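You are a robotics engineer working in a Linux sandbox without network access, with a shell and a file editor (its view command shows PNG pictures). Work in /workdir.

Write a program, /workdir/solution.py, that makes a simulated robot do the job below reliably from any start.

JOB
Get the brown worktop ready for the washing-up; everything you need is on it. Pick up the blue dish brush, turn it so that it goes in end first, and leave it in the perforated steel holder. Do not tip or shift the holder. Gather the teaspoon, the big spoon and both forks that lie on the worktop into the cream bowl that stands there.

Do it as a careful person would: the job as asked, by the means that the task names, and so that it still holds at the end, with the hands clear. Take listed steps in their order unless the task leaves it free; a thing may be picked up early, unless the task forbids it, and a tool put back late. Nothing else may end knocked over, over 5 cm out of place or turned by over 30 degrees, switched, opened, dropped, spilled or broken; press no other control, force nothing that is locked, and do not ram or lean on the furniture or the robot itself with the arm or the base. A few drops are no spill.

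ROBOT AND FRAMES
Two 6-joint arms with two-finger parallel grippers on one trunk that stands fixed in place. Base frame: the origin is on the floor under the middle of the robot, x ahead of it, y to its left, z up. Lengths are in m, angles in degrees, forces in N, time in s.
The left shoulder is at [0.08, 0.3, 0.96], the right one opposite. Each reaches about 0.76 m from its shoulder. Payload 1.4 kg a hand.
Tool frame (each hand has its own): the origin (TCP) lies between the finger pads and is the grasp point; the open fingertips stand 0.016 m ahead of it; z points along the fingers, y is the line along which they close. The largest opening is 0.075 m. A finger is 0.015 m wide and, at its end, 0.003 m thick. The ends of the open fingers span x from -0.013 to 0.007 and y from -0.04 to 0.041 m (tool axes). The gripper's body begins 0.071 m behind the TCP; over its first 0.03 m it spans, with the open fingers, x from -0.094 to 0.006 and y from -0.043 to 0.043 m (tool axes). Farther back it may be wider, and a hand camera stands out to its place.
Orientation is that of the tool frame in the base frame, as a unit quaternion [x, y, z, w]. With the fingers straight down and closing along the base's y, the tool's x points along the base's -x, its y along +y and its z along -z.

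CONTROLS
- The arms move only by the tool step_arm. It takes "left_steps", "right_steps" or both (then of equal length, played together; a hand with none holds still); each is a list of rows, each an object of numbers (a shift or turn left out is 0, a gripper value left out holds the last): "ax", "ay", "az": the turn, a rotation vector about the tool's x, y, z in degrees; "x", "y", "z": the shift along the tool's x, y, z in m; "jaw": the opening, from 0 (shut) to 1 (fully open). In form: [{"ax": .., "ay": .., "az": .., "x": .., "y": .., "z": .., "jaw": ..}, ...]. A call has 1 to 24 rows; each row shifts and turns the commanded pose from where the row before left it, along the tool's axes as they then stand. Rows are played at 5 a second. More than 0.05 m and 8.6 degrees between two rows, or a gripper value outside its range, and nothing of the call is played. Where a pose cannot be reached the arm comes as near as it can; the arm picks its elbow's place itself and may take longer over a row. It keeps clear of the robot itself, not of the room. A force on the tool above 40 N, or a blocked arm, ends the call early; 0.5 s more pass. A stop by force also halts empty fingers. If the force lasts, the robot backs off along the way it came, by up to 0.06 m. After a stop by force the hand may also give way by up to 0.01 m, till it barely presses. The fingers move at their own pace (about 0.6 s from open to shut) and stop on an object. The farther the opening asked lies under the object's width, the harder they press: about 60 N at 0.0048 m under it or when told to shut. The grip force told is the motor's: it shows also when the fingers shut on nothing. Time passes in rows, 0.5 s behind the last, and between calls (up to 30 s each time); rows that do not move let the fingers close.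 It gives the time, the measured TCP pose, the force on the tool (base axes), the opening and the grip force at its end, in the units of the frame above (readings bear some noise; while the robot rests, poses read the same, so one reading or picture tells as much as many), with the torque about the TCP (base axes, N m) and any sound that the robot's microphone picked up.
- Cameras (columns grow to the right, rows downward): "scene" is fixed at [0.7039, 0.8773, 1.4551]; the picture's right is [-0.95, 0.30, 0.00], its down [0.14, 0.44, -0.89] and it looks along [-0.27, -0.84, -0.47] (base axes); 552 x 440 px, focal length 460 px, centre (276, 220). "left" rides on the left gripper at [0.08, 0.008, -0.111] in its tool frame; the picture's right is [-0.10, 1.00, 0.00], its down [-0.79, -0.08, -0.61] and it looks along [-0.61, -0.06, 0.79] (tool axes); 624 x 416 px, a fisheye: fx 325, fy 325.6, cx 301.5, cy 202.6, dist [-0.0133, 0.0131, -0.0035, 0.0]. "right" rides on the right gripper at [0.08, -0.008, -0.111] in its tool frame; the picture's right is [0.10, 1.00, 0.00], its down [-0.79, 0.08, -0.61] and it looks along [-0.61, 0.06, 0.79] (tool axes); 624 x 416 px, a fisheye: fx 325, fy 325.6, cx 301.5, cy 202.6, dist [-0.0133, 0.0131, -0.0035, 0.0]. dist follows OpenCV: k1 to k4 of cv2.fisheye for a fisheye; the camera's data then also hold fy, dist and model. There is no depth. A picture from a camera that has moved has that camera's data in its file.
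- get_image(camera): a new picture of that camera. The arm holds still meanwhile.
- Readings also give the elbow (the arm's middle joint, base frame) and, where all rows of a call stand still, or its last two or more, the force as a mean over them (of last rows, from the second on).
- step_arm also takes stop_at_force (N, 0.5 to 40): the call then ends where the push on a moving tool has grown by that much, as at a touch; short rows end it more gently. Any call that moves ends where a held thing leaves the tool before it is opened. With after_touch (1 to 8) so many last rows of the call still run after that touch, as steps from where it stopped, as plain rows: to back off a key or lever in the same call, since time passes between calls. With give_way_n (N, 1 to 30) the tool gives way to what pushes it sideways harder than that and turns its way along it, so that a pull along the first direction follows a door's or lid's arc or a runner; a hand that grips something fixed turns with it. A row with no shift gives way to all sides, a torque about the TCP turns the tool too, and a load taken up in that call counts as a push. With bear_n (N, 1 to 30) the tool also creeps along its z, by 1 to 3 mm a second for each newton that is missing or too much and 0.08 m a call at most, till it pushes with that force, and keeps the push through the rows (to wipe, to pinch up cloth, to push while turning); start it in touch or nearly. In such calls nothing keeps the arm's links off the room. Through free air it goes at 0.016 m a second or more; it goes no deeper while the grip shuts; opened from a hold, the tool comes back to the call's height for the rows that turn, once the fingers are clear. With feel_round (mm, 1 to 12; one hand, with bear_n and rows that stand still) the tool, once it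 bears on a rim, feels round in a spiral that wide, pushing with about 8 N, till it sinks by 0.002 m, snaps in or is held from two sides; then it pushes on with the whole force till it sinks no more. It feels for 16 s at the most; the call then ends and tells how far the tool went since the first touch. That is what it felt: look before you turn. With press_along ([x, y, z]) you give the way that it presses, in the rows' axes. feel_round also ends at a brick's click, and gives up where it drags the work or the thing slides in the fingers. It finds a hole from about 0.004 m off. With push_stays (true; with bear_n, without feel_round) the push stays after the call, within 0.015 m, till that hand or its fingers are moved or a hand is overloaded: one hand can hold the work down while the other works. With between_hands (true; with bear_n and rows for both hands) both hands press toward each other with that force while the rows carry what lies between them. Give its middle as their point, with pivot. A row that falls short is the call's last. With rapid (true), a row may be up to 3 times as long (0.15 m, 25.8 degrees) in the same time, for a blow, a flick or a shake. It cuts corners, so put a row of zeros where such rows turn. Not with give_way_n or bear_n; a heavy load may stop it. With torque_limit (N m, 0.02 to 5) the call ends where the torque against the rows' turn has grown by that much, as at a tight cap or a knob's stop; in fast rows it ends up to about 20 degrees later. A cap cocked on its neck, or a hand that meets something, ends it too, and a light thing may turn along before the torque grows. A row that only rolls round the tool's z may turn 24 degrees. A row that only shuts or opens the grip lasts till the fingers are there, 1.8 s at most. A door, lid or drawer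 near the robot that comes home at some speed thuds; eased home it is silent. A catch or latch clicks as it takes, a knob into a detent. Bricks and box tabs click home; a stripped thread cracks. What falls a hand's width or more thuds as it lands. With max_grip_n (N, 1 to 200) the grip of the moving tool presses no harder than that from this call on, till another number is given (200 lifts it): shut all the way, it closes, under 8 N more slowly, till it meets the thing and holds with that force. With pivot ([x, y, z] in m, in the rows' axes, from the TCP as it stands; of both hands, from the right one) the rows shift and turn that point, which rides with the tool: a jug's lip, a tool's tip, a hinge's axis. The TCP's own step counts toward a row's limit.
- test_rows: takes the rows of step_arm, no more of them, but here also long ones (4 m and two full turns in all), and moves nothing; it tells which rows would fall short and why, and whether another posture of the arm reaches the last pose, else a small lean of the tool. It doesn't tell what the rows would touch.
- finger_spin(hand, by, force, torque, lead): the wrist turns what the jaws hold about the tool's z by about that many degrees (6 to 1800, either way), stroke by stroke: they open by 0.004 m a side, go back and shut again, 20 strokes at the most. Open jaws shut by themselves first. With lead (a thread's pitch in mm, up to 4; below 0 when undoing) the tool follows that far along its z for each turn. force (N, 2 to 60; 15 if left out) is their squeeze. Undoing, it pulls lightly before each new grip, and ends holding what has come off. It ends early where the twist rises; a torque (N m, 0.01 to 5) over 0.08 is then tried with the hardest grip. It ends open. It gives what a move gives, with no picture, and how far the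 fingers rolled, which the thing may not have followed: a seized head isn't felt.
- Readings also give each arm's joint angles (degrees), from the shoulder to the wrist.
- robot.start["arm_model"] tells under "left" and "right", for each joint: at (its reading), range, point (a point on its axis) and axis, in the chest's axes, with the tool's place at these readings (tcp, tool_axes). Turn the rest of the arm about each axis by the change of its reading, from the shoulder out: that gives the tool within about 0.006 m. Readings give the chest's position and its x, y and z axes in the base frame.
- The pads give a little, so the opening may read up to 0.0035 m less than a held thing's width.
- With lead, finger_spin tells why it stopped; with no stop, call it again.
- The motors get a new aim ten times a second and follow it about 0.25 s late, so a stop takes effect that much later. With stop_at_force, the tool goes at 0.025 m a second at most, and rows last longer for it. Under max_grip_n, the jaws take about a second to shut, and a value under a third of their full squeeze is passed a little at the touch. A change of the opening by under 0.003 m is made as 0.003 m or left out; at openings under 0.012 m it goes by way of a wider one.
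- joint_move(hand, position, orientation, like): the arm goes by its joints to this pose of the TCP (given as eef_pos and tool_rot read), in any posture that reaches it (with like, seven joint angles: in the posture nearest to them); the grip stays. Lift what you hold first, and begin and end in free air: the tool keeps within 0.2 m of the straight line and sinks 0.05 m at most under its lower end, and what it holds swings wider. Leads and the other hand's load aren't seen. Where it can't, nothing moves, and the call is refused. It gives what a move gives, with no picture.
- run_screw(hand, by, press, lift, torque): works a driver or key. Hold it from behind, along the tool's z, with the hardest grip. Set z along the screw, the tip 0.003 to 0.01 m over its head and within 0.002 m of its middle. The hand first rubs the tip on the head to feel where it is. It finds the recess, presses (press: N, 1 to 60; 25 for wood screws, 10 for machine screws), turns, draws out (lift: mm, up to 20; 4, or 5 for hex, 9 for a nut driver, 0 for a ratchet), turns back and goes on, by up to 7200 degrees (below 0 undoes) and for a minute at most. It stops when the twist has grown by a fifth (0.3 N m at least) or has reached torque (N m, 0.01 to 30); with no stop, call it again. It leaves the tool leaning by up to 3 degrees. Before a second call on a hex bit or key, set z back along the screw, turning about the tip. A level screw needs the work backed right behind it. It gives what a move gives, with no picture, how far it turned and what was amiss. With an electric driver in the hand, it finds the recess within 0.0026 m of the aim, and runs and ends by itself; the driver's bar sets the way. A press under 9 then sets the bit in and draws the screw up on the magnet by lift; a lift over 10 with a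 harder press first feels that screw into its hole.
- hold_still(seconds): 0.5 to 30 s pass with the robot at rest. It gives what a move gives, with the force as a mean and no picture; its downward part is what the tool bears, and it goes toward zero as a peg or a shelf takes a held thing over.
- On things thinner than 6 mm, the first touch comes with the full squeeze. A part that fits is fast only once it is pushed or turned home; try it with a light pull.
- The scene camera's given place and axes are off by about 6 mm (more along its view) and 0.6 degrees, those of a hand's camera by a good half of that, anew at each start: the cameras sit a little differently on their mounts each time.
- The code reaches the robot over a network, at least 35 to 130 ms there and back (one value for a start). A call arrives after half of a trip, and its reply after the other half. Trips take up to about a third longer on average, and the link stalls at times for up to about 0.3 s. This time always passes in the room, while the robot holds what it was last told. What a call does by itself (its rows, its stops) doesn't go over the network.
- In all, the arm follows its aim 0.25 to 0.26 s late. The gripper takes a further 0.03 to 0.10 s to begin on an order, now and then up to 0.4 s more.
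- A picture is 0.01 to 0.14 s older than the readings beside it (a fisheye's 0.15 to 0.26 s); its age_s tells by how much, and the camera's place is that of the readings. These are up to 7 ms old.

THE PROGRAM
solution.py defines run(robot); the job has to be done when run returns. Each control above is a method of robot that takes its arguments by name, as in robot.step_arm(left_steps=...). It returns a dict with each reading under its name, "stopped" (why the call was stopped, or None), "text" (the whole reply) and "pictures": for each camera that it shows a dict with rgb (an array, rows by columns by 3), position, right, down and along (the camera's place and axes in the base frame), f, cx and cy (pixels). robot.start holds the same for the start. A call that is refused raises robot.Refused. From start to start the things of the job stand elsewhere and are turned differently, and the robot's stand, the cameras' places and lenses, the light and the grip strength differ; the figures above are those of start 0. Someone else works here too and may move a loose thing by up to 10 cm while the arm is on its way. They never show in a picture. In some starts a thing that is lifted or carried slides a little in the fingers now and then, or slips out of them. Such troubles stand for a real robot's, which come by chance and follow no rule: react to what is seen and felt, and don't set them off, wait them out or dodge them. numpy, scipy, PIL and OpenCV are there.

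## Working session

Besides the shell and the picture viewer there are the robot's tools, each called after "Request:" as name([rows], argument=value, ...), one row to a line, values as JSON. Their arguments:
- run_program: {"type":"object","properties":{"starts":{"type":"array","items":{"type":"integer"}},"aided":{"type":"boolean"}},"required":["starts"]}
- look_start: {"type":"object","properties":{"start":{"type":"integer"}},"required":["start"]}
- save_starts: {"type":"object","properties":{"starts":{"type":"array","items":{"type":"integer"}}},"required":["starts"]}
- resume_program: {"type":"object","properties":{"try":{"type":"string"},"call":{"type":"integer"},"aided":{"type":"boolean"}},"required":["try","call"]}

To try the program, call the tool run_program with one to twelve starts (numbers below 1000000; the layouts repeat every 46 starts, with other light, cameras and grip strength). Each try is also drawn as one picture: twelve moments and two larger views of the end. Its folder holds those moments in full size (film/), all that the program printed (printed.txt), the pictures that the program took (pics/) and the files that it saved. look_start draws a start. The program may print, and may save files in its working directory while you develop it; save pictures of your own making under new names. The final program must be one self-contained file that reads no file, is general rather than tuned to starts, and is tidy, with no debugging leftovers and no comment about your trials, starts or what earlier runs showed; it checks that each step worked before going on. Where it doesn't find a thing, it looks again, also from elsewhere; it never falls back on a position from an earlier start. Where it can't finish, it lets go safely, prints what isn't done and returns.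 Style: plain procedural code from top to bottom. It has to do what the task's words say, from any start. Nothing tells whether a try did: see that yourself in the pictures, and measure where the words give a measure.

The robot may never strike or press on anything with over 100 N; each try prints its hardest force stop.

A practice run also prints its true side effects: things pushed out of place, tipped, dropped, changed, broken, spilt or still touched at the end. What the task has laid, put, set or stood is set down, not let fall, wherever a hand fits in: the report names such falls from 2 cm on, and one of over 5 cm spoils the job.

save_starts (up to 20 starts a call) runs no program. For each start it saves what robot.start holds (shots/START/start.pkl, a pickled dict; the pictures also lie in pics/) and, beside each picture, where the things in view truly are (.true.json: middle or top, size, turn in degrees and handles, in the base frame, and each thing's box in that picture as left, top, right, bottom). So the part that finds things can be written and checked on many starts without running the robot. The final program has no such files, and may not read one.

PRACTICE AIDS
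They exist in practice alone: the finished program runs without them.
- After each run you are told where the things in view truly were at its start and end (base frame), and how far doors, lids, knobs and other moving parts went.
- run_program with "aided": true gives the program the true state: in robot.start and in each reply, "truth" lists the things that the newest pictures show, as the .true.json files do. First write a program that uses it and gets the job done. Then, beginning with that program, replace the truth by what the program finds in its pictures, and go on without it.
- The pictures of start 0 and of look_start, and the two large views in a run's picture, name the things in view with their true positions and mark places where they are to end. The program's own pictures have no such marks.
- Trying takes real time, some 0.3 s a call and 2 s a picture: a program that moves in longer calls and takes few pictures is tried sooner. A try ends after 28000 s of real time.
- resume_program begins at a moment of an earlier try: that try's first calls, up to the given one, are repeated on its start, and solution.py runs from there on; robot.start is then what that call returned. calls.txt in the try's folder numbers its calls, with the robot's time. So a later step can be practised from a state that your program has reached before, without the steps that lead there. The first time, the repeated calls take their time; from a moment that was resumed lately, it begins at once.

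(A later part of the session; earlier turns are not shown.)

Request:
run_program(starts=[52,53,2,17,18,32,4,23], aided=true)

```text
start 52: the program ran to its end; ended at 506 s after 279 calls; force stops 0; side effects: none; picture: runs/014_start52/film.png
truly, at the start (base frame, m): dish brush middle [0.55, -0.41, 0.868], turned 0.0 degrees; cutlery holder top [0.731, -0.259, 0.852], turned -43.0 degrees; teaspoon middle [0.439, -0.233, 0.855], turned 116.0 degrees; bowl top [0.526, -0.049, 0.863], turned 5.0 degrees; spoon middle [0.481, -0.349, 0.857], turned -180.0 degrees; fork middle [0.62, 0.076, 0.859], turned -5.0 degrees; fork middle [0.477, 0.177, 0.859], turned -159.0 degrees; salt shaker middle [0.69, 0.283, 0.892], turned -90.0 degrees; white caddy middle [0.537, 0.335, 0.575], turned -69.0 degrees; bowl middle [0.526, -0.049, 0.879], turned 5.0 degrees; cutlery drawer middle [0.59, 0.274, 0.564], slid to 0.0 (shut 0.0, open 0.3)
truly, at the end (base frame, m): dish brush middle [0.741, -0.234, 0.954], turned 55.0 degrees; teaspoon middle [0.533, -0.047, 0.891], turned -173.0 degrees; bowl top [0.526, -0.049, 0.863], turned 5.0 degrees; spoon middle [0.568, -0.034, 0.899], turned -141.0 degrees; fork middle [0.516, -0.029, 0.909], turned -73.0 degrees; fork middle [0.551, -0.051, 0.908], turned 160.0 degrees
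truly, parts that move: cutlery drawer slides from 0 (shut) to 300 (open) mm: 0 at the start, 0 to 0 on the way, 0 at the end; sliding worktop slides from 0 (shut) to 305 (open) mm: 0 at the start, 0 to 0 on the way, 0 at the end; narrow seat headrest slides from 0 (shut) to 60 (open) mm: -0 at the start, -0 to -0 on the way, -0 at the end; passenger headrest slides from 0 (shut) to 60 (open) mm: -0 at the start, -0 to -0 on the way, -0 at the end; plate drawer slides from 0 (shut) to 300 (open) mm: 0 at the start, 0 to 0 on the way, 0 at the end
[128] Setback: the teaspoon isn't in the fingers.
[279] calls 279 real 728 s cpu 95

start 53: the program ran to its end; ended at 463 s after 257 calls; force stops 0; side effects: none; picture: runs/014_start53/film.png
truly, at the start (base frame, m): dish brush middle [0.631, -0.415, 0.868], turned 174.0 degrees; cutlery holder top [0.694, -0.25, 0.852], turned -82.0 degrees; teaspoon middle [0.416, -0.24, 0.855], turned -140.0 degrees; bowl top [0.507, -0.073, 0.863], turned -91.0 degrees; spoon middle [0.47, -0.335, 0.857], turned 0.0 degrees; fork middle [0.572, 0.058, 0.859], turned -7.0 degrees; fork middle [0.606, 0.28, 0.859], turned 75.0 degrees; salt shaker middle [0.693, 0.39, 0.892], turned -90.0 degrees; cutlery drawer middle [0.54, 0.274, 0.564], slid to 0.0 (shut 0.0, open 0.3); bowl middle [0.507, -0.073, 0.879], turned -91.0 degrees; bowl middle [0.468, -0.021, 0.6], turned -90.0 degrees
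truly, at the end (base frame, m): dish brush middle [0.686, -0.224, 0.955], turned 90.0 degrees; teaspoon middle [0.51, -0.064, 0.892], turned -151.0 degrees; bowl top [0.505, -0.075, 0.863], turned -91.0 degrees; spoon middle [0.486, -0.042, 0.899], turned -66.0 degrees; fork middle [0.482, -0.055, 0.906], turned -53.0 degrees; fork middle [0.48, -0.065, 0.907], turned -33.0 degrees; sliding worktop middle [0.547, -0.16, 0.837], slid to 0.0 (shut 0.0, open 0.305); bowl middle [0.505, -0.075, 0.879], turned -91.0 degrees
truly, parts that move: cutlery drawer slides from 0 (shut) to 300 (open) mm: 0 at the start, 0 to 0 on the way, 0 at the end; sliding worktop slides from 0 (shut) to 305 (open) mm: 0 at the start, 0 to 0 on the way, 0 at the end; narrow seat headrest slides from 0 (shut) to 60 (open) mm: -0 at the start, -0 to -0 on the way, -0 at the end; passenger headrest slides from 0 (shut) to 60 (open) mm: -0 at the start, -0 to -0 on the way, -0 at the end
[257] calls 257 real 677 s cpu 94

start 2: the program ran to its end; ended at 927 s after 456 calls; force stops 0; side effects: none; picture: runs/014_start2/film.png
truly, at the start (base frame, m): dish brush middle [0.574, -0.383, 0.868], turned 172.0 degrees; cutlery holder top [0.701, -0.08, 0.852], turned 75.0 degrees; teaspoon middle [0.531, -0.172, 0.855], turned -90.0 degrees; bowl top [0.457, 0.005, 0.863], turned 180.0 degrees; spoon middle [0.52, -0.285, 0.857], turned 0.0 degrees; fork middle [0.55, 0.13, 0.859], turned 0.0 degrees; fork middle [0.584, 0.281, 0.859], turned 66.0 degrees; bowl middle [0.457, 0.005, 0.879], turned 180.0 degrees; cutlery drawer middle [0.59, 0.324, 0.564], slid to 0.0 (shut 0.0, open 0.3); salt shaker middle [0.761, 0.44, 0.892], turned -90.0 degrees; bowl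 middle [0.518, 0.029, 0.6], turned -90.0 degrees; bowl middle [0.518, 0.011, 0.6], turned -91.0 degrees
truly, at the end (base frame, m): dish brush middle [0.72, -0.062, 0.955], turned 32.0 degrees; teaspoon middle [0.406, 0.008, 0.891], turned -50.0 degrees; bowl top [0.427, 0.001, 0.863], turned -172.0 degrees; spoon middle [0.394, -0.023, 0.899], turned 44.0 degrees; fork middle [0.402, 0.001, 0.908], turned -9.0 degrees; fork middle [0.422, -0.028, 0.904], turned 84.0 degrees
truly, parts that move: cutlery drawer slides from 0 (shut) to 300 (open) mm: 0 at the start, 0 to 0 on the way, 0 at the end; sliding worktop slides from 0 (shut) to 305 (open) mm: 0 at the start, 0 to 0 on the way, 0 at the end; narrow seat headrest slides from 0 (shut) to 60 (open) mm: -0 at the start, -0 to -0 on the way, -0 at the end; passenger headrest slides from 0 (shut) to 60 (open) mm: -0 at the start, -0 to -0 on the way, -0 at the end; plate drawer slides from 0 (shut) to 300 (open) mm: 0 at the start, 0 to 0 on the way, 0 at the end
[84] Setback: the brush doesn't go into the holder as it is held.
[165] Setback: the brush doesn't go into the holder as it is held.
[222] Setback: the brush doesn't go into the holder as it is held.
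[456] calls 456 real 1383 s cpu 212

start 17: the program ran to its end; ended at 557 s after 304 calls; force stops 0; side effects: none; picture: runs/014_start17/film.png
truly, at the start (base frame, m): dish brush middle [0.532, -0.376, 0.868], turned 164.0 degrees; cutlery holder top [0.685, -0.119, 0.852], turned 151.0 degrees; teaspoon middle [0.435, -0.194, 0.855], turned -138.0 degrees; bowl top [0.491, -0.008, 0.863], turned -9.0 degrees; spoon middle [0.47, -0.285, 0.857], turned 0.0 degrees; fork middle [0.542, 0.138, 0.859], turned 8.0 degrees; fork middle [0.604, 0.282, 0.859], turned 142.0 degrees; bowl middle [0.491, -0.008, 0.879], turned -9.0 degrees; salt shaker middle [0.693, 0.44, 0.892], turned -90.0 degrees; cutlery drawer middle [0.54, 0.324, 0.564], slid to 0.0 (shut 0.0, open 0.3); bowl middle [0.468, 0.029, 0.6], turned -90.0 degrees; bowl middle [0.468, 0.011, 0.6], turned -91.0 degrees; sliding worktop middle [0.547, -0.11, 0.837], slid to 0.0 (shut 0.0, open 0.305)
truly, at the end (base frame, m): dish brush middle [0.666, -0.099, 0.955], turned 117.0 degrees; teaspoon middle [0.498, 0.003, 0.892], turned -147.0 degrees; bowl top [0.491, -0.008, 0.863], turned -9.0 degrees; spoon middle [0.483, 0.028, 0.9], turned -80.0 degrees; fork middle [0.464, -0.004, 0.906], turned -19.0 degrees; fork middle [0.498, -0.023, 0.912], turned 128.0 degrees
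truly, parts that move: cutlery drawer slides from 0 (shut) to 300 (open) mm: 0 at the start, 0 to 0 on the way, 0 at the end; sliding worktop slides from 0 (shut) to 305 (open) mm: 0 at the start, 0 to 0.1 on the way, 0.1 at the end; narrow seat headrest slides from 0 (shut) to 60 (open) mm: -0 at the start, -0 to -0 on the way, -0 at the end; passenger headrest slides from 0 (shut) to 60 (open) mm: -0 at the start, -0 to -0 on the way, -0 at the end
[123] Setback: the teaspoon isn't in the fingers.
[253] Setback: the second fork isn't in the fingers.
[304] calls 304 real 805 s cpu 108

start 18: the program ran to its end; ended at 428 s after 243 calls; force stops 0; side effects: none; picture: runs/014_start18/film.png
truly, at the start (base frame, m): dish brush middle [0.611, -0.377, 0.868], turned -165.0 degrees; cutlery holder top [0.712, -0.196, 0.852], turned 14.0 degrees; teaspoon middle [0.467, -0.192, 0.855], turned -139.0 degrees; bowl top [0.525, -0.012, 0.863], turned 99.0 degrees; spoon middle [0.52, -0.285, 0.857], turned 0.0 degrees; fork middle [0.581, 0.16, 0.859], turned 13.0 degrees; fork middle [0.572, 0.453, 0.859], turned -47.0 degrees; bowl middle [0.525, -0.012, 0.879], turned 99.0 degrees; salt shaker middle [0.69, 0.484, 0.892], turned -90.0 degrees; cutlery drawer middle [0.59, 0.324, 0.564], slid to 0.0 (shut 0.0, open 0.3); bowl middle [0.518, 0.029, 0.6], turned -90.0 degrees; bowl middle [0.518, 0.011, 0.6], turned -91.0 degrees
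truly, at the end (base frame, m): dish brush middle [0.706, -0.222, 0.955], turned -84.0 degrees; cutlery holder top [0.711, -0.195, 0.852], turned 14.0 degrees; teaspoon middle [0.539, 0.004, 0.89], turned -119.0 degrees; bowl top [0.525, -0.008, 0.863], turned 98.0 degrees; spoon middle [0.513, -0.047, 0.899], turned 85.0 degrees; fork middle [0.499, -0.034, 0.907], turned 18.0 degrees; fork middle [0.513, 0.018, 0.908], turned -45.0 degrees
truly, parts that move: cutlery drawer slides from 0 (shut) to 300 (open) mm: 0 at the start, 0 to 0 on the way, 0 at the end; sliding worktop slides from 0 (shut) to 305 (open) mm: 0 at the start, 0 to 0.1 on the way, 0.1 at the end; narrow seat headrest slides from 0 (shut) to 60 (open) mm: -0 at the start, -0 to -0 on the way, -0 at the end; passenger headrest slides from 0 (shut) to 60 (open) mm: -0 at the start, -0 to -0 on the way, -0 at the end; cool box lid turns from 0 (shut) to 93 (open) degrees: -0 at the start, -0 to -0 on the way, -0 at the end
[243] calls 243 real 630 s cpu 83

start 32: the program ran to its end; ended at 515 s after 288 calls; force stops 0; side effects: none; picture: runs/014_start32/film.png
truly, at the start (base frame, m): dish brush middle [0.608, -0.435, 0.868], turned 171.0 degrees; cutlery holder top [0.719, -0.21, 0.852], turned -21.0 degrees; teaspoon middle [0.494, -0.259, 0.855], turned -171.0 degrees; bowl top [0.48, -0.052, 0.863], turned -17.0 degrees; spoon middle [0.492, -0.343, 0.857], turned 176.0 degrees; fork middle [0.55, 0.08, 0.859], turned 0.0 degrees; fork middle [0.505, 0.318, 0.859], turned -3.0 degrees; salt shaker middle [0.69, 0.32, 0.892], turned -90.0 degrees; white caddy middle [0.537, 0.335, 0.575], turned -69.0 degrees; bowl middle [0.48, -0.052, 0.879], turned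 -17.0 degrees; cutlery drawer middle [0.59, 0.274, 0.564], slid to 0.0 (shut 0.0, open 0.3)
truly, at the end (base frame, m): dish brush middle [0.698, -0.233, 0.956], turned -103.0 degrees; teaspoon middle [0.497, -0.047, 0.89], turned -147.0 degrees; bowl top [0.48, -0.052, 0.863], turned -17.0 degrees; spoon middle [0.518, -0.045, 0.9], turned 174.0 degrees; fork middle [0.452, -0.06, 0.907], turned -5.0 degrees; fork middle [0.465, -0.028, 0.905], turned -66.0 degrees; bowl middle [0.48, -0.052, 0.879], turned -17.0 degrees
truly, parts that move: cutlery drawer slides from 0 (shut) to 300 (open) mm: 0 at the start, 0 to 0 on the way, 0 at the end; sliding worktop slides from 0 (shut) to 305 (open) mm: 0 at the start, 0 to 0 on the way, 0 at the end; narrow seat headrest slides from 0 (shut) to 60 (open) mm: -0 at the start, -0 to -0 on the way, -0 at the end; passenger headrest slides from 0 (shut) to 60 (open) mm: -0 at the start, -0 to -0 on the way, -0 at the end; plate drawer slides from 0 (shut) to 300 (open) mm: 0 at the start, 0 to 0 on the way, 0 at the end
[235] Setback: the second fork isn't in the fingers.
[288] calls 288 real 742 s cpu 102

start 4: the program ran to its end; ended at 463 s after 259 calls; force stops 0; side effects: none; picture: runs/014_start4/film.png
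truly, at the start (base frame, m): dish brush middle [0.62, -0.35, 0.868], turned -3.0 degrees; cutlery holder top [0.67, -0.179, 0.852], turned 169.0 degrees; teaspoon middle [0.406, -0.14, 0.855], turned 138.0 degrees; bowl top [0.559, 0.045, 0.863], turned 1.0 degrees; spoon middle [0.487, -0.272, 0.857], turned 180.0 degrees; fork middle [0.567, 0.198, 0.859], turned -175.0 degrees; fork middle [0.541, 0.436, 0.859], turned -96.0 degrees; bowl middle [0.559, 0.045, 0.879], turned 1.0 degrees; salt shaker middle [0.64, 0.531, 0.892], turned -90.0 degrees; cutlery drawer middle [0.54, 0.374, 0.564], slid to 0.0 (shut 0.0, open 0.3); bowl middle [0.468, 0.079, 0.6], turned -90.0 degrees; bowl middle [0.468, 0.061, 0.6], turned -91.0 degrees; sliding worktop middle [0.547, -0.06, 0.837], slid to 0.0 (shut 0.0, open 0.305); bowl rack middle [0.468, 0.085, 0.552], turned -90.0 degrees
truly, at the end (base frame, m): dish brush middle [0.695, -0.169, 0.954], turned 6.0 degrees; teaspoon middle [0.581, 0.046, 0.891], turned -139.0 degrees; bowl top [0.557, 0.045, 0.863], turned 0.0 degrees; spoon middle [0.598, 0.051, 0.899], turned -176.0 degrees; fork middle [0.578, 0.034, 0.908], turned 147.0 degrees; fork middle [0.547, 0.018, 0.907], turned 80.0 degrees; salt shaker middle [0.64, 0.531, 0.892], turned -90.0 degrees
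truly, parts that move: cutlery drawer slides from 0 (shut) to 300 (open) mm: 0 at the start, 0 to 0 on the way, 0 at the end; sliding worktop slides from 0 (shut) to 305 (open) mm: 0 at the start, 0 to 0 on the way, 0 at the end; passenger headrest slides from 0 (shut) to 60 (open) mm: -0 at the start, -0 to -0 on the way, -0 at the end; narrow seat headrest slides from 0 (shut) to 60 (open) mm: -0 at the start, -0 to -0 on the way, -0 at the end; plate drawer slides from 0 (shut) to 300 (open) mm: 0 at the start, 0 to 0 on the way, 0 at the end
[259] calls 259 real 687 s cpu 92

start 23: the program ran to its end; ended at 734 s after 374 calls; force stops 0; side effects: none; picture: runs/014_start23/film.png
truly, at the start (base frame, m): dish brush middle [0.566, -0.492, 0.868], turned -9.0 degrees; cutlery holder top [0.749, -0.318, 0.852], turned -173.0 degrees; teaspoon middle [0.467, -0.276, 0.855], turned -158.0 degrees; bowl top [0.523, -0.086, 0.863], turned -167.0 degrees; spoon middle [0.513, -0.408, 0.857], turned 177.0 degrees; fork middle [0.603, 0.063, 0.859], turned -170.0 degrees; fork middle [0.544, 0.231, 0.859], turned 121.0 degrees; white caddy middle [0.537, 0.285, 0.575], turned -69.0 degrees; salt shaker middle [0.745, 0.34, 0.892], turned -90.0 degrees; cutlery drawer middle [0.59, 0.224, 0.564], slid to 0.0 (shut 0.0, open 0.3); bowl middle [0.523, -0.086, 0.879], turned -167.0 degrees
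truly, at the end (base frame, m): dish brush middle [0.763, -0.295, 0.954], turned 46.0 degrees; cutlery holder top [0.749, -0.317, 0.852], turned -174.0 degrees; teaspoon middle [0.536, -0.086, 0.892], turned -156.0 degrees; bowl top [0.527, -0.083, 0.863], turned -161.0 degrees; spoon middle [0.567, -0.088, 0.9], turned 161.0 degrees; fork middle [0.547, -0.098, 0.907], turned 143.0 degrees; fork middle [0.541, -0.107, 0.905], turned 121.0 degrees; sliding worktop middle [0.597, -0.21, 0.837], slid to 0.0 (shut 0.0, open 0.305); bowl middle [0.527, -0.083, 0.879], turned -161.0 degrees
truly, parts that move: cutlery drawer slides from 0 (shut) to 300 (open) mm: 0 at the start, 0 to 0 on the way, 0 at the end; sliding worktop slides from 0 (shut) to 305 (open) mm: 0 at the start, 0 to 0 on the way, 0 at the end; narrow seat headrest slides from 0 (shut) to 60 (open) mm: -0 at the start, -0 to -0 on the way, -0 at the end; passenger headrest slides from 0 (shut) to 60 (open) mm: -0 at the start, -0 to -0 on the way, -0 at the end; plate drawer slides from 0 (shut) to 300 (open) mm: 0 at the start, 0 to 0 on the way, 0 at the end
[119] Setback: the brush can't be lined up with the holder.
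[215] Setback: the teaspoon isn't in the fingers.
[374] calls 374 real 1044 s cpu 133
```

```bash
cd /workdir && cat runs/014_start2/log.txt | cut -c1-190
```

```text
   [60] bowl           0.60/0.44 at [449.   4.] err [-8. -1.]
   [60] holder         0.69/0.47 at [697. -84.] err [-4. -4.]
   [60] brush          0.81/0.63 at [ 573. -384.  868.] yaw 171 tilt 1 err [-1. -1.  0.] true 172.0/0
   [60] salt shaker    0.68/0.53 at [761. 438.] err [ 0. -2.]
   [60] teaspoon       0.53/0.57 at [ 527. -171.  854.] yaw -90 tilt 1 err [-4.  1. -1.] true -90.0/0
   [60] big spoon      0.66/0.68 at [ 515. -287.  857.] yaw 1 tilt 1 err [-5. -2. -0.] true 0.0/0
   [60] first fork     0.67/0.51 at [582. 280. 857.] yaw 66 tilt 0 err [-2. -1. -2.] true 66.0/0
   [60] second fork    0.60/0.36 at [546. 129. 859.] yaw -0 tilt 1 err [-4. -1. -0.] true 0.0/0
   [63] brush          0.96/1.00 at [ 570. -379.  868.] yaw 172 tilt 1 err [-4.  4.  0.] true 172.0/0
   plan brush right 3 [ 0.07  0.22  0.14 -0.27 -0.4  -0.29 -0.65 -0.    0.02 -0.04 -0.38 -0.01  0.03] 0.0 0.0
   [67] brush          0.93/1.00 at [ 571. -382.  869.] yaw 171 tilt 0 err [-3.  1.  1.] true 172.0/0
   [70] brush          0.91/0.56 at [ 570. -381.  869.] yaw 171 tilt 0 err [-4.  2.  1.] true 172.0/0
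   at grasp [-1.52 -0.68 -7.94] [-7.4, 1.6, -0.3]
   gap 0.0181 52.7 [-1.8, 0.3, 0.4]
   [84] holder         0.74/1.00 at [698. -80.] err [-3.  0.]
   [84] held before    0.00/0.00 at [ 682. -151. 1120.] yaw -96 tilt 80 err [-16.  -8. -14.] true -102.0/79
   [84] held brush     0.48/1.00 at [ 694. -136. 1137.] yaw -105 tilt 94 err [-4.  7.  3.] true -102.0/79
   place [ 6.05 -0.23 -0.71 -0.01  0.01 -0.05 -0.54 -0.    0.05] 1.17 0.059
[84] Setback: the brush doesn't go into the holder as it is held.
   lowered [ 2.2  -1.32  3.97] [0.4, -0.2, 0.4]
   [91] let go         0.00/0.00 at [ 543. -330.  875.] yaw 176 tilt 44 err [-155. -187. -259.] true -102.0/79
   [103] brush loose    0.87/0.94 at [ 529. -320.  873.] yaw 174 tilt 0 err [-8.  4.  5.] true 173.0/4
   [106] brush          0.95/0.97 at [ 534. -323.  873.] yaw 173 tilt 1 err [-3.  1.  5.] true 173.0/4
   plan brush right 3 [ 0.07  0.25 -0.05 -0.38 -0.49 -0.2  -0.48  0.01  0.    0.1  -0.33 -0.03  0.02] 0.0 0.01
   [110] brush          0.82/0.56 at [ 621. -364.  872.] yaw 173 tilt 1 err [-7.  1.  4.] true 175.0/0
   [114] brush          0.96/1.00 at [ 623. -364.  873.] yaw 174 tilt 1 err [-5.  1.  5.] true 175.0/0
   plan brush right 3 [ 0.07  0.34 -0.06 -0.21  5.66 -0.37 -0.79  0.    0.04 -0.09 -0.38 -0.    0.03] 0.0 0.0
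   [118] brush          0.86/1.00 at [ 615. -358.  872.] yaw 175 tilt 1 err [-13.   7.   4.] true 175.0/0
   [118] holder         0.68/0.52 at [688. -67.] err [-13.  13.]
   [121] brush          0.85/0.94 at [ 617. -361.  873.] yaw 174 tilt 1 err [-11.   4.   5.] true 175.0/0
   at grasp [ 2.21  0.45 -0.79] [-3.1, -0.5, 2.7]
   gap 0.0176 52.7 [-2.7, 1.3, 1.0]
   [137] holder         0.73/1.00 at [698. -81.] err [-3. -1.]
   [137] held before    0.00/0.00 at [ 668. -128. 1120.] yaw -109 tilt 82 err [ -9.  -6. -14.] true -111.0/83
   [137] held brush     0.55/1.00 at [ 678. -118. 1130.] yaw -113 tilt 90 err [ 1.  4. -4.] true -111.0/83
   place [ 5.77 -0.36 -0.64  0.01  0.01 -0.19 -0.48  0.02  0.04] 0.6 0.054
   [146] holder         0.73/1.00 at [700. -78.] err [-1.  2.]
   [146] held before    0.00/0.00 at [ 666. -153. 1120.] yaw -107 tilt 84 err [-6.  3. -2.] true -106.0/77
   [146] held brush     0.73/1.00 at [ 678. -161. 1111.] yaw -112 tilt 87 err [  6.  -5. -11.] true -106.0/77
   place [ 5.85 -0.44 -0.61  0.01  0.01 -0.1  -0.52  0.01  0.04] 0.59 0.031
   [155] holder         0.69/0.97 at [703. -79.] err [2. 1.]
   [155] held before    0.00/0.00 at [ 664. -137. 1117.] yaw -113 tilt 91 err [ 19.  -5. -14.] true -106.0/82
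   [155] held brush     0.74/1.00 at [ 649. -136. 1123.] yaw -111 tilt 90 err [ 4. -4. -8.] true -106.0/82
   place [ 5.82 -0.35 -0.62  0.01  0.01 -0.15 -0.44 -0.    0.04] 0.65 0.022
   [165] holder         0.71/1.00 at [698. -81.] err [-3. -1.]
   [165] held before    0.00/0.00 at [ 678. -139. 1119.] yaw -107 tilt 86 err [-12.  -1.  -2.] true -103.0/77
   [165] held brush     0.57/1.00 at [ 690. -134. 1117.] yaw -105 tilt 87 err [-0.  4. -4.] true -103.0/77
   place [ 5.88 -0.32 -0.67  0.01  0.01 -0.09 -0.54  0.01  0.04] 0.87 0.02
[165] Setback: the brush doesn't go into the holder as it is held.
   lowered [ 1.6  -0.48  0.83] [0.0, -0.3, 0.5]
   [169] let go         0.00/0.00 at [ 540. -333.  871.] yaw 178 tilt 43 err [-150. -195. -250.] true -103.0/77
   [181] brush loose    0.91/0.91 at [ 522. -321.  870.] yaw 174 tilt 0 err [-7.  3.  2.] true 173.0/4
   [184] brush          0.95/0.94 at [ 525. -321.  870.] yaw 174 tilt 0 err [-4.  3.  2.] true 173.0/4
   plan brush right 3 [ 0.07  0.41 -0.24 -0.39  5.59 -0.45 -0.53  0.   -0.    0.07 -0.37 -0.02  0.03] 0.0 0.01
   [188] brush          0.86/0.53 at [ 530. -323.  870.] yaw 172 tilt 0 err [1. 1. 2.] true 173.0/4
   [191] brush          0.87/0.47 at [ 531. -326.  869.] yaw 172 tilt 0 err [ 2. -2.  1.] true 173.0/4
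   at grasp [ 0.21  0.01 -4.26] [1.2, 0.9, 2.3]
   gap 0.0182 53.1 [2.6, 1.4, 2.8]
   [204] holder         0.72/1.00 at [696. -80.] err [-5. -0.]
   [204] held before    0.00/0.00 at [ 671. -134. 1137.] yaw -98 tilt 78 err [-45.   3. -11.] true -114.0/78
   [204] held brush     0.32/1.00 at [ 724. -158. 1141.] yaw 167 tilt 114 err [  8. -21.  -7.] true -114.0/78
   place [ 5.19 -0.35 -0.49 -0.01 -0.01 -0.2  -0.36  0.01  0.04] 0.02 0.158
   [213] holder         0.73/1.00 at [702. -79.] err [1. 1.]
   [213] held before    0.00/0.00 at [ 642. -152. 1120.] yaw -114 tilt 68 err [  6.   0. -29.] true -85.0/45
   [213] held brush     0.37/1.00 at [ 628. -153. 1164.] yaw -95 tilt 61 err [-8. -1. 15.] true -85.0/45
   place [ 5.73 -0.31 -0.46 -0.01 -0.   -0.13 -0.36 -0.    0.03] 0.0 0.112
   [222] holder         0.69/1.00 at [701. -78.] err [0. 2.]
   [222] held before    0.00/0.00 at [ 658. -137. 1129.] yaw -108 tilt 84 err [-12.   9.  17.] true -87.0/62
   [222] held brush     0.73/1.00 at [ 672. -147. 1104.] yaw -86 tilt 74 err [ 2. -1. -8.] true -87.0/62
   place [ 5.8  -0.34 -0.63  0.03 -0.   -0.23 -0.49  0.01  0.04] 0.9 0.064
[222] Setback: the brush doesn't go into the holder as it is held.
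   lowered [0.73 2.21 1.74] [0.8, 0.0, 1.5]
   [229] let go         0.00/0.00 at [541. -69. 872.] yaw -120 tilt 21 err [-129.   77. -240.] true -87.0/62
   [241] holder         0.65/0.70 at [692. -66.] err [-9. 14.]
   [241] brush loose    0.60/0.87 at [535. -75. 872.] yaw -118 tilt 1 err [-13.   8.   4.] true -117.0/0
   [244] brush          0.94/0.89 at [539. -79. 872.] yaw -118 tilt 1 err [-9.  4.  4.] true -117.0/0
   [244] holder         0.70/0.90 at [702. -82.] err [ 1. -2.]
   plan brush right 0 [ 0.07  0.02  0.13  0.37  0.54 -0.72  0.35  0.02  0.    0.11  0.1  -0.03 -0.02] 0.01 0.0
   [248] brush          0.83/0.36 at [539. -75. 871.] yaw -116 tilt 1 err [-9.  8.  3.] true -117.0/0
   [251] brush          0.77/0.28 at [542. -75. 871.] yaw -117 tilt 1 err [-6.  8.  3.] true -117.0/0
   [251] teaspoon       0.60/0.42 at [ 524. -174.  853.] yaw -88 tilt 0 err [-7. -2. -2.] true -90.0/0
   at grasp [-1.11 -1.2  -8.49] [-1.9, 0.1, 1.2]
   gap 0.0194 52.9 [-5.4, -1.8, 0.1]
   [264] holder         0.74/1.00 at [697. -81.] err [-4. -1.]
   [264] held before    0.00/0.00 at [ 677.  -68. 1143.] yaw 106 tilt 89 err [-18.  28. -14.] true 109.0/89
   [264] held brush     0.36/0.45 at [ 632.  -92. 1147.] yaw 47 tilt 59 err [-63.   4. -10.] true 109.0/89
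   place [ 0.55 -0.21 -0.05 -0.   -0.02  0.15  0.09 -0.02 -0.03] 0.01 0.118
   [273] holder         0.72/1.00 at [702. -78.] err [1. 2.]
   [273] held before    0.00/0.00 at [ 674. -103. 1141.] yaw 164 tilt 92 err [-38.   1. -31.] true 177.0/123
   [273] held brush     0.48/0.72 at [ 746.  -98. 1139.] yaw -168 tilt 123 err [ 34.   6. -33.] true 177.0/123
   place [ 0.54 -0.21 -0.09  0.   -0.    0.08  0.05 -0.03 -0.01] 0.0 0.142
   [282] holder         0.72/1.00 at [701. -78.] err [0. 2.]
   [282] held before    0.00/0.00 at [ 680.  -93. 1152.] yaw -168 tilt 95 err [ -2.   4. -43.] true 127.0/93
   [282] held brush     0.51/0.93 at [ 688. -106. 1184.] yaw 129 tilt 93 err [  6.  -9. -11.] true 127.0/93
   place [ 0.36 -0.15  0.04 -0.   -0.    0.16  0.12 -0.03 -0.01] 0.0 0.047
   [291] holder         0.69/1.00 at [697. -81.] err [-4. -1.]
   [291] held before    0.00/0.00 at [ 684.  -72. 1148.] yaw 94 tilt 89 err [  4.  -7. -13.] true 92.0/88
   [291] held brush     0.58/1.00 at [ 682.  -70. 1152.] yaw 102 tilt 89 err [ 2. -5. -9.] true 92.0/88
   place [ 0.35 -0.12 -0.   -0.   -0.    0.18  0.11 -0.03 -0.01] 0.0 0.012
   lowered [1.55 1.5  0.92] [1.3, -0.4, 1.7]
   [296] let go         0.00/0.00 at [693. -75. 976.] yaw 27 tilt 70 err [ -4.  -4. -13.] true 23.0/69
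   [307] brush in       0.59/1.00 at [715. -56. 947.] yaw 33 tilt 51 err [-5.  6. -8.] true 32.0/46
   [307] brush loose    0.12/0.21 at [788.   0. 868.] yaw 27 tilt 0 err [ 68.  62. -87.] true 32.0/46
   [310] teaspoon       0.84/1.00 at [ 541. -169.  853.] yaw -100 tilt 0 err [-2.  2. -2.] true -101.0/13
   [310] bowl?          0.24/0.28 at [454.  21.] err [32. 11.]
   plan teaspoon right 0 [ 0.02 -0.    0.12  0.01  5.33  0.23  0.1  -0.01  0.01  0.05] 0.0 0.0
   [315] teaspoon       0.83/0.61 at [ 532. -169.  853.] yaw -98 tilt 0 err [-11.   2.  -2.] true -101.0/13
   [315] bowl?          0.04/0.06 at [441.  -5.] err [ 19. -15.]
   [318] teaspoon       0.76/0.64 at [ 537. -171.  853.] yaw -98 tilt 0 err [-6. -0. -2.] true -101.0/13
   at grasp [-1.27 -1.56  1.69] [0.0, 0.2, 4.5]
   gap 0.0045 52.9 [2.2, 0.3, 5.4]
   [325] bowl           0.75/0.53 at [408.  18.] err [-14.   8.]
   place [ 5.35  0.23  0.04 -0.01  0.01  0.05] 0.0 0.041
   [328] bowl           0.78/0.67 at [417.  15.] err [-5.  5.]
   place [ 5.38  0.23  0.07 -0.01  0.01  0.05] 0.0 0.009
   lowered [ 0.22 -1.58 -1.63] [5.8, 3.3, 0.9]
   [333] bowl           0.79/0.53 at [429.   5.] err [2. 4.]
   [333] let go         0.00/0.00 at [412.  21. 894.] yaw -52 tilt 14 err [-5. 11.  0.] true -59.0/80
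   [342] teaspoon in    0.54/1.00 at [395.  29. 892.] yaw -58 tilt 19 err [-18.  17.   1.] true -57.0/24
   [342] teaspoon loose 0.40/0.61 at [372. 120. 855.] yaw 91 tilt 0 err [-41. 108. -36.] true -57.0/24
   [347] big spoon      0.74/1.00 at [ 517. -284.  856.] yaw -0 tilt 2 err [-3.  1. -1.] true -1.0/4
   plan big spoon right 0 [ 0.02  0.45  0.   -0.01  0.77  0.19 -0.03 -0.02 -0.02  0.06] 0.0 0.0
   [351] big spoon      0.86/0.58 at [ 523. -286.  855.] yaw -2 tilt 2 err [ 3. -1. -2.] true -1.0/4
   [354] big spoon      0.79/0.56 at [ 523. -285.  856.] yaw -1 tilt 2 err [ 3.  0. -1.] true -1.0/4
   at grasp [ 0.24  0.55 -0.91] [-0.8, -0.4, 1.9]
   gap 0.0058 52.9 [1.4, 0.4, 2.1]
   [364] bowl           0.86/0.67 at [416.   8.] err [-11.   7.]
   place [ 0.75  0.19  0.   -0.02 -0.02  0.06] 0.0 0.012
   lowered [ 2.34 -1.08  3.98] [5.3, 3.2, 0.5]
   [369] let go         0.00/0.00 at [402. -10. 912.] yaw 43 tilt 10 err [ 1.  4. -0.] true 43.0/9
   [378] big spoon in   0.53/0.86 at [386. -20. 898.] yaw 47 tilt 22 err [-7.  2. -1.] true 44.0/28
   [378] big spoon loose 0.30/0.54 at [373. 150. 857.] yaw 87 tilt 0 err [-20. 172. -42.] true 44.0/28
   [381] first fork     0.92/1.00 at [583. 281. 857.] yaw 66 tilt 0 err [-1.  0. -2.] true 66.0/0
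   plan first fork left 3 [ 0.01 -0.01  0.11  0.01  1.52  0.17 -0.08 -0.   -0.02  0.06] 0.0 0.0
   [386] first fork     0.91/0.86 at [582. 278. 857.] yaw 66 tilt 0 err [-2. -3. -2.] true 66.0/0
   [389] first fork     0.92/0.89 at [582. 276. 858.] yaw 66 tilt 0 err [-2. -5. -1.] true 66.0/0
   at grasp [ 0.55 -0.01 -2.04] [0.0, 0.6, 1.7]
   gap 0.0061 53.5 [-0.1, 0.3, 1.2]
   [399] bowl           0.48/0.58 at [420.  -0.] err [-7. -1.]
   place [ 1.51  0.17 -0.06 -0.   -0.02  0.06] 0.0 0.006
   lowered [-0.1  -0.4  -2.56] [6.6, -8.7, 1.7]
   [406] let go         0.00/0.00 at [418. -24. 910.] yaw 87 tilt 10 err [ 1. -3. -1.] true 88.0/10
   [415] bowl           0.47/1.00 at [429.  -1.] err [ 2. -2.]
   [415] first fork in  0.60/0.65 at [423. -28. 901.] yaw 82 tilt 17 err [ 1.  0. -3.] true 84.0/18
   [415] fork loose     0.39/0.54 at [334. -36. 849.] yaw -86 tilt 163 err [-88.  -8. -55.] true 84.0/18
   [418] second fork    0.90/1.00 at [546. 129. 859.] yaw -0 tilt 1 err [-4. -1. -0.] true 0.0/0
   plan second fork left 0 [ 0.01  0.38  0.   -0.   -0.38  0.17 -0.05 -0.02  0.01  0.06] 0.0 0.0
   [422] second fork    0.79/0.67 at [546. 129. 859.] yaw -1 tilt 1 err [-4. -1. -0.] true 0.0/0
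   [422] bowl           0.78/0.31 at [419.   4.] err [-8.  3.]
   [425] second fork    0.63/0.42 at [547. 131. 859.] yaw -0 tilt 1 err [-3.  1. -0.] true 0.0/0
   at grasp [ 1.63  1.85 -3.72] [1.0, -0.8, 1.4]
   gap 0.0059 52.8 [-5.7, 2.7, -0.2]
   [432] bowl           0.66/0.78 at [423.  -2.] err [-4. -3.]
   place [-0.15  0.17 -0.11 -0.02  0.    0.06] 0.0 0.011
   lowered [ 0.41 -0.37 -3.35] [5.8, -5.4, 1.1]
   [439] let go         0.00/0.00 at [401.   1. 909.] yaw -9 tilt 12 err [-1.  1. -2.] true -9.0/11
   [449] second fork in 0.49/0.78 at [384.   1. 900.] yaw -12 tilt 22 err [-18.   0.  -8.] true -9.0/14
   [449] fork loose     0.22/0.60 at [290. -37. 859.] yaw 151 tilt 0 err [-112.  -38.  -49.] true -9.0/14
   [455] teaspoon loose 0.25/0.37 at [201. 205. 855.] yaw 82 tilt 0 err [-205.  197.  -36.] true -50.0/29
   [455] big spoon loose 0.23/0.45 at [369. 157. 852.] yaw -90 tilt 172 err [-25. 180. -47.] true 44.0/23
   [455] fork loose     0.20/0.42 at [371. 146. 859.] yaw -89 tilt 0 err [-31. 145. -49.] true -9.0/14
   [455] fork loose     0.21/0.42 at [371. 145. 859.] yaw -89 tilt 0 err [-31. 144. -49.] true -9.0/14
[456] The brush is in the holder.
[456] The teaspoon is in the bowl.
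[456] The big spoon is in the bowl.
[456] The first fork is in the bowl.
[456] The second fork is in the bowl.
[456] calls 456 real 1383 s cpu 212
```

```bash
cd /workdir && cat runs/014_start23/log.txt | cut -c1-190 | head -90; ls runs/014_start2; cat runs/014_start2/printed.txt
```

```text
   [60] bowl           0.76/0.45 at [518. -86.] err [-5. -0.]
   [60] holder         0.61/0.52 at [ 750. -319.] err [ 1. -1.]
   [60] brush          0.61/0.51 at [ 562. -495.  861.] yaw -9 tilt 0 err [-4. -3. -7.] true -9.0/0
   [60] salt shaker    0.73/0.57 at [741. 344.] err [-4.  4.]
   [60] teaspoon       0.66/0.74 at [ 469. -277.  850.] yaw -158 tilt 0 err [ 2. -1. -5.] true -158.0/0
   [60] big spoon      0.60/0.62 at [ 516. -411.  848.] yaw 177 tilt 1 err [ 3. -3. -9.] true 177.0/0
   [60] first fork     0.70/0.50 at [539. 234. 856.] yaw 121 tilt 0 err [-5.  3. -3.] true 121.0/0
   [60] second fork    0.60/0.43 at [598.  64. 856.] yaw -169 tilt 0 err [-5.  1. -3.] true -170.0/0
   [63] brush          0.91/1.00 at [ 562. -492.  861.] yaw -9 tilt 1 err [-4. -0. -7.] true -9.0/0
   plan brush right 0 [ 0.05  0.49 -0.   -0.01  5.36 -0.25 -0.25 -0.    0.01  0.12 -0.35 -0.03  0.02] 0.0 0.0
   [67] brush          0.76/0.58 at [ 572. -494.  862.] yaw -10 tilt 1 err [ 6. -2. -6.] true -9.0/0
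   [70] brush          0.77/0.58 at [ 574. -492.  862.] yaw -10 tilt 1 err [ 8. -0. -6.] true -9.0/0
   at grasp [ 0.13  0.45 -3.78] [-4.6, 2.3, 1.4]
   gap 0.0179 53.8 [7.1, -2.4, 3.6]
   [83] holder         0.53/1.00 at [ 750. -302.] err [ 1. 16.]
   [83] held before    0.00/0.00 at [ 709. -340. 1155.] yaw -109 tilt 81 err [10. -5. -4.] true -103.0/78
   [83] held brush     0.62/1.00 at [ 709. -344. 1145.] yaw -100 tilt 83 err [ 10.  -9. -14.] true -103.0/78
   place [ 5.55 -0.2  -0.22 -0.    0.    0.12 -0.36 -0.03  0.02] 0.0 0.039
   [92] holder         0.67/1.00 at [ 746. -305.] err [-3. 13.]
   [92] held before    0.00/0.00 at [ 726. -327. 1141.] yaw -105 tilt 82 err [ 11.  -7. -13.] true -104.0/77
   [92] held brush     0.47/1.00 at [ 719. -319. 1147.] yaw -96 tilt 78 err [ 4.  1. -7.] true -104.0/77
   place [ 5.87 -0.32 -0.14 -0.02  0.01  0.08 -0.27 -0.03  0.02] 0.05 0.032
   [101] holder         0.61/1.00 at [ 748. -300.] err [-1. 18.]
   [101] held before    0.00/0.00 at [ 697. -315. 1142.] yaw -133 tilt 95 err [ 4. -3. -7.] true -145.0/96
   [101] held brush     0.73/1.00 at [ 702. -318. 1140.] yaw -140 tilt 98 err [ 9. -6. -9.] true -145.0/96
   place [ 5.66 -0.24 -0.11 -0.01  0.01  0.09 -0.26 -0.03  0.02] 0.01 0.015
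   [110] holder         0.56/1.00 at [ 750. -301.] err [ 1. 17.]
   [110] held before    0.00/0.00 at [ 710. -307. 1155.] yaw -125 tilt 90 err [  8.  -4. -11.] true -132.0/88
   [110] held brush     0.64/1.00 at [ 713. -315. 1151.] yaw -138 tilt 93 err [ 11. -12. -15.] true -132.0/88
   place [ 5.72 -0.17 -0.18 -0.01  0.    0.12 -0.36 -0.02  0.03] 0.0 0.02
   [119] holder         0.67/1.00 at [ 747. -304.] err [-2. 14.]
   [119] held before    0.00/0.00 at [ 725. -325. 1142.] yaw -97 tilt 84 err [ 11. -14. -15.] true -101.0/79
   [119] held brush     0.49/1.00 at [ 719. -306. 1146.] yaw -89 tilt 80 err [  5.   5. -11.] true -101.0/79
   place [ 5.77 -0.26  0.06 -0.01  0.02 -0.   -0.16 -0.03  0.02] 0.16 0.037
[119] Setback: the brush can't be lined up with the holder.
   lowered [0.2  2.12 2.7 ] [-0.1, 0.1, 1.1]
   [123] let go         0.00/0.00 at [ 544. -219.  873.] yaw -14 tilt 9 err [-170.   92. -284.] true -101.0/79
   [135] brush loose    0.89/0.98 at [ 543. -228.  864.] yaw -16 tilt 1 err [-5. -2. -4.] true -16.0/0
   [138] brush          0.96/1.00 at [ 545. -229.  864.] yaw -16 tilt 1 err [-3. -3. -4.] true -16.0/0
   [138] holder?        0.16/0.10 at [ 746. -319.] err [-3. -1.]
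   [138] big spoon      0.49/0.67 at [ 514. -417.  848.] yaw 178 tilt 1 err [ 1. -9. -9.] true 177.0/0
   plan brush right 0 [ 0.05  0.41 -0.04  0.05  0.92 -0.2   0.27 -0.   -0.    0.13  0.35 -0.03 -0.02] 0.0 0.0
   [142] brush          0.87/0.47 at [ 624. -202.  864.] yaw 172 tilt 1 err [21. -6. -4.] true -14.0/4
   [142] holder         0.68/0.24 at [ 740. -316.] err [-9.  2.]
   [146] brush          0.88/0.72 at [ 602. -197.  865.] yaw -13 tilt 1 err [-1. -1. -3.] true -14.0/4
   plan brush right 0 [ 0.05  0.48  0.18 -0.02  0.7  -0.19  0.09 -0.    0.01  0.12  0.27 -0.03 -0.01] 0.0 0.01
   [150] brush          0.74/0.58 at [ 604. -195.  865.] yaw -15 tilt 1 err [ 1.  1. -3.] true -14.0/4
   [153] brush          0.71/0.53 at [ 608. -199.  865.] yaw -14 tilt 1 err [ 5. -3. -3.] true -14.0/4
   at grasp [ 1.62  1.98 -4.94] [-0.3, -0.2, 1.3]
   gap 0.0171 54.5 [5.7, 0.9, 2.9]
   [169] holder         0.73/1.00 at [ 746. -310.] err [-3.  8.]
   [169] held before    0.00/0.00 at [ 720. -292. 1149.] yaw 89 tilt 81 err [12.  2. -4.] true 84.0/82
   [169] held brush     0.59/1.00 at [ 715. -297. 1140.] yaw 85 tilt 81 err [  7.  -3. -13.] true 84.0/82
   place [ 0.84 -0.3  -0.01 -0.01 -0.01  0.08  0.22 -0.03 -0.02] 0.01 0.021
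   [180] holder         0.80/1.00 at [ 747. -309.] err [-2.  9.]
   [180] held before    0.00/0.00 at [ 702. -313. 1150.] yaw 154 tilt 94 err [ 11.  -3. -13.] true 155.0/96
   [180] held brush     0.61/1.00 at [ 696. -306. 1154.] yaw 156 tilt 95 err [ 5.  4. -9.] true 155.0/96
   place [ 0.8  -0.33  0.07 -0.01 -0.    0.08  0.23 -0.03 -0.02] 0.02 0.013
   lowered [1.35 1.5  0.11] [-9.2, 1.3, 0.1]
   [188] let go         0.00/0.00 at [ 732. -293.  974.] yaw 61 tilt 69 err [ 1.  8. -9.] true 57.0/69
   [199] bowl           0.88/0.44 at [525. -83.] err [-2.  1.]
   [199] brush in       0.53/1.00 at [ 766. -294.  945.] yaw 48 tilt 48 err [ 3.  1. -9.] true 46.0/47
   [199] brush loose    0.21/0.65 at [ 740. -512.  862.] yaw 119 tilt 109 err [ -23. -217.  -92.] true 46.0/47
   [202] teaspoon       0.80/1.00 at [ 468. -277.  850.] yaw -160 tilt 0 err [ 1. -1. -5.] true -158.0/0
   plan teaspoon right 3 [ 0.02  0.06 -0.    0.03  3.2   0.24 -0.11  0.01  0.    0.05] 0.0 0.0
   [206] teaspoon       0.97/1.00 at [ 469. -274.  850.] yaw -158 tilt 0 err [ 2.  2. -5.] true -158.0/0
   [206] bowl           0.73/0.50 at [518. -96.] err [ -9. -12.]
   [209] teaspoon       0.97/1.00 at [ 469. -274.  850.] yaw -158 tilt 0 err [ 2.  2. -5.] true -158.0/0
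   at grasp [-0.02  0.17 -3.29] [2.6, -0.4, 1.8]
   gap 0.0045 53.8 [-8.9, -0.3, 0.0]
   STOP call 215 stopped in row 10 (right hand): the held thing left the tool; the commanded pose is now the measured one
[215] Setback: the teaspoon isn't in the fingers.
   [224] teaspoon in    0.21/1.00 at [ 512. -115.  889.] yaw -176 tilt 13 err [-13. 112.  34.] true 155.0/2
   [224] teaspoon loose 0.82/1.00 at [ 524. -232.  850.] yaw 153 tilt 1 err [-1. -5. -5.] true 155.0/2
   [227] teaspoon       0.92/1.00 at [ 528. -232.  850.] yaw 155 tilt 1 err [ 3. -5. -5.] true 155.0/2
   plan teaspoon right 3 [0.02 0.08 0.   0.04 3.37 0.24 0.01 0.01 0.   0.05] 0.0 0.0
   [231] teaspoon       0.88/1.00 at [ 525. -228.  851.] yaw 154 tilt 1 err [ 0. -1. -4.] true 155.0/2
   [234] teaspoon       0.87/1.00 at [ 527. -226.  851.] yaw 155 tilt 1 err [ 2.  1. -4.] true 155.0/2
   at grasp [ 0.21 -0.51 -4.91] [5.4, 1.5, 3.8]
   gap 0.0048 54.0 [-1.4, 0.0, 1.6]
   [243] bowl           0.93/0.67 at [521. -87.] err [-6. -4.]
   place [ 3.6   0.23 -0.    0.01  0.    0.05] 0.0 0.007
   lowered [-0.1   1.63 -2.59] [8.4, 4.0, 1.5]
   [248] let go         0.00/0.00 at [529. -81. 893.] yaw -154 tilt 13 err [ 3. -1. -8.] true -152.0/14
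   [257] teaspoon in    0.44/1.00 at [528. -88. 894.] yaw -154 tilt 7 err [-1. -9.  2.] true -153.0/10
   [257] teaspoon loose 0.15/0.58 at [ 390. -160.  855.] yaw -85 tilt 0 err [-139.  -81.  -37.] true -153.0/10
   [260] big spoon      0.79/1.00 at [ 514. -410.  849.] yaw 176 tilt 1 err [ 1. -2. -8.] true 177.0/0
   plan big spoon right 3 [ 0.02  0.03  0.    0.01  2.77  0.18 -0.24  0.02 -0.01  0.06] 0.0 0.0
   [264] big spoon      0.88/0.92 at [ 515. -408.  849.] yaw 177 tilt 0 err [ 2.  0. -8.] true 177.0/0
   [267] big spoon      0.87/0.92 at [ 517. -406.  849.] yaw 177 tilt 0 err [ 4.  2. -8.] true 177.0/0
calls.pkl
calls.txt
film
film.png
log.txt
pics
printed.txt
solution.py
state.pkl
[84] Setback: the brush doesn't go into the holder as it is held.
[165] Setback: the brush doesn't go into the holder as it is held.
[222] Setback: the brush doesn't go into the holder as it is held.
[456] calls 456 real 1383 s cpu 212
```

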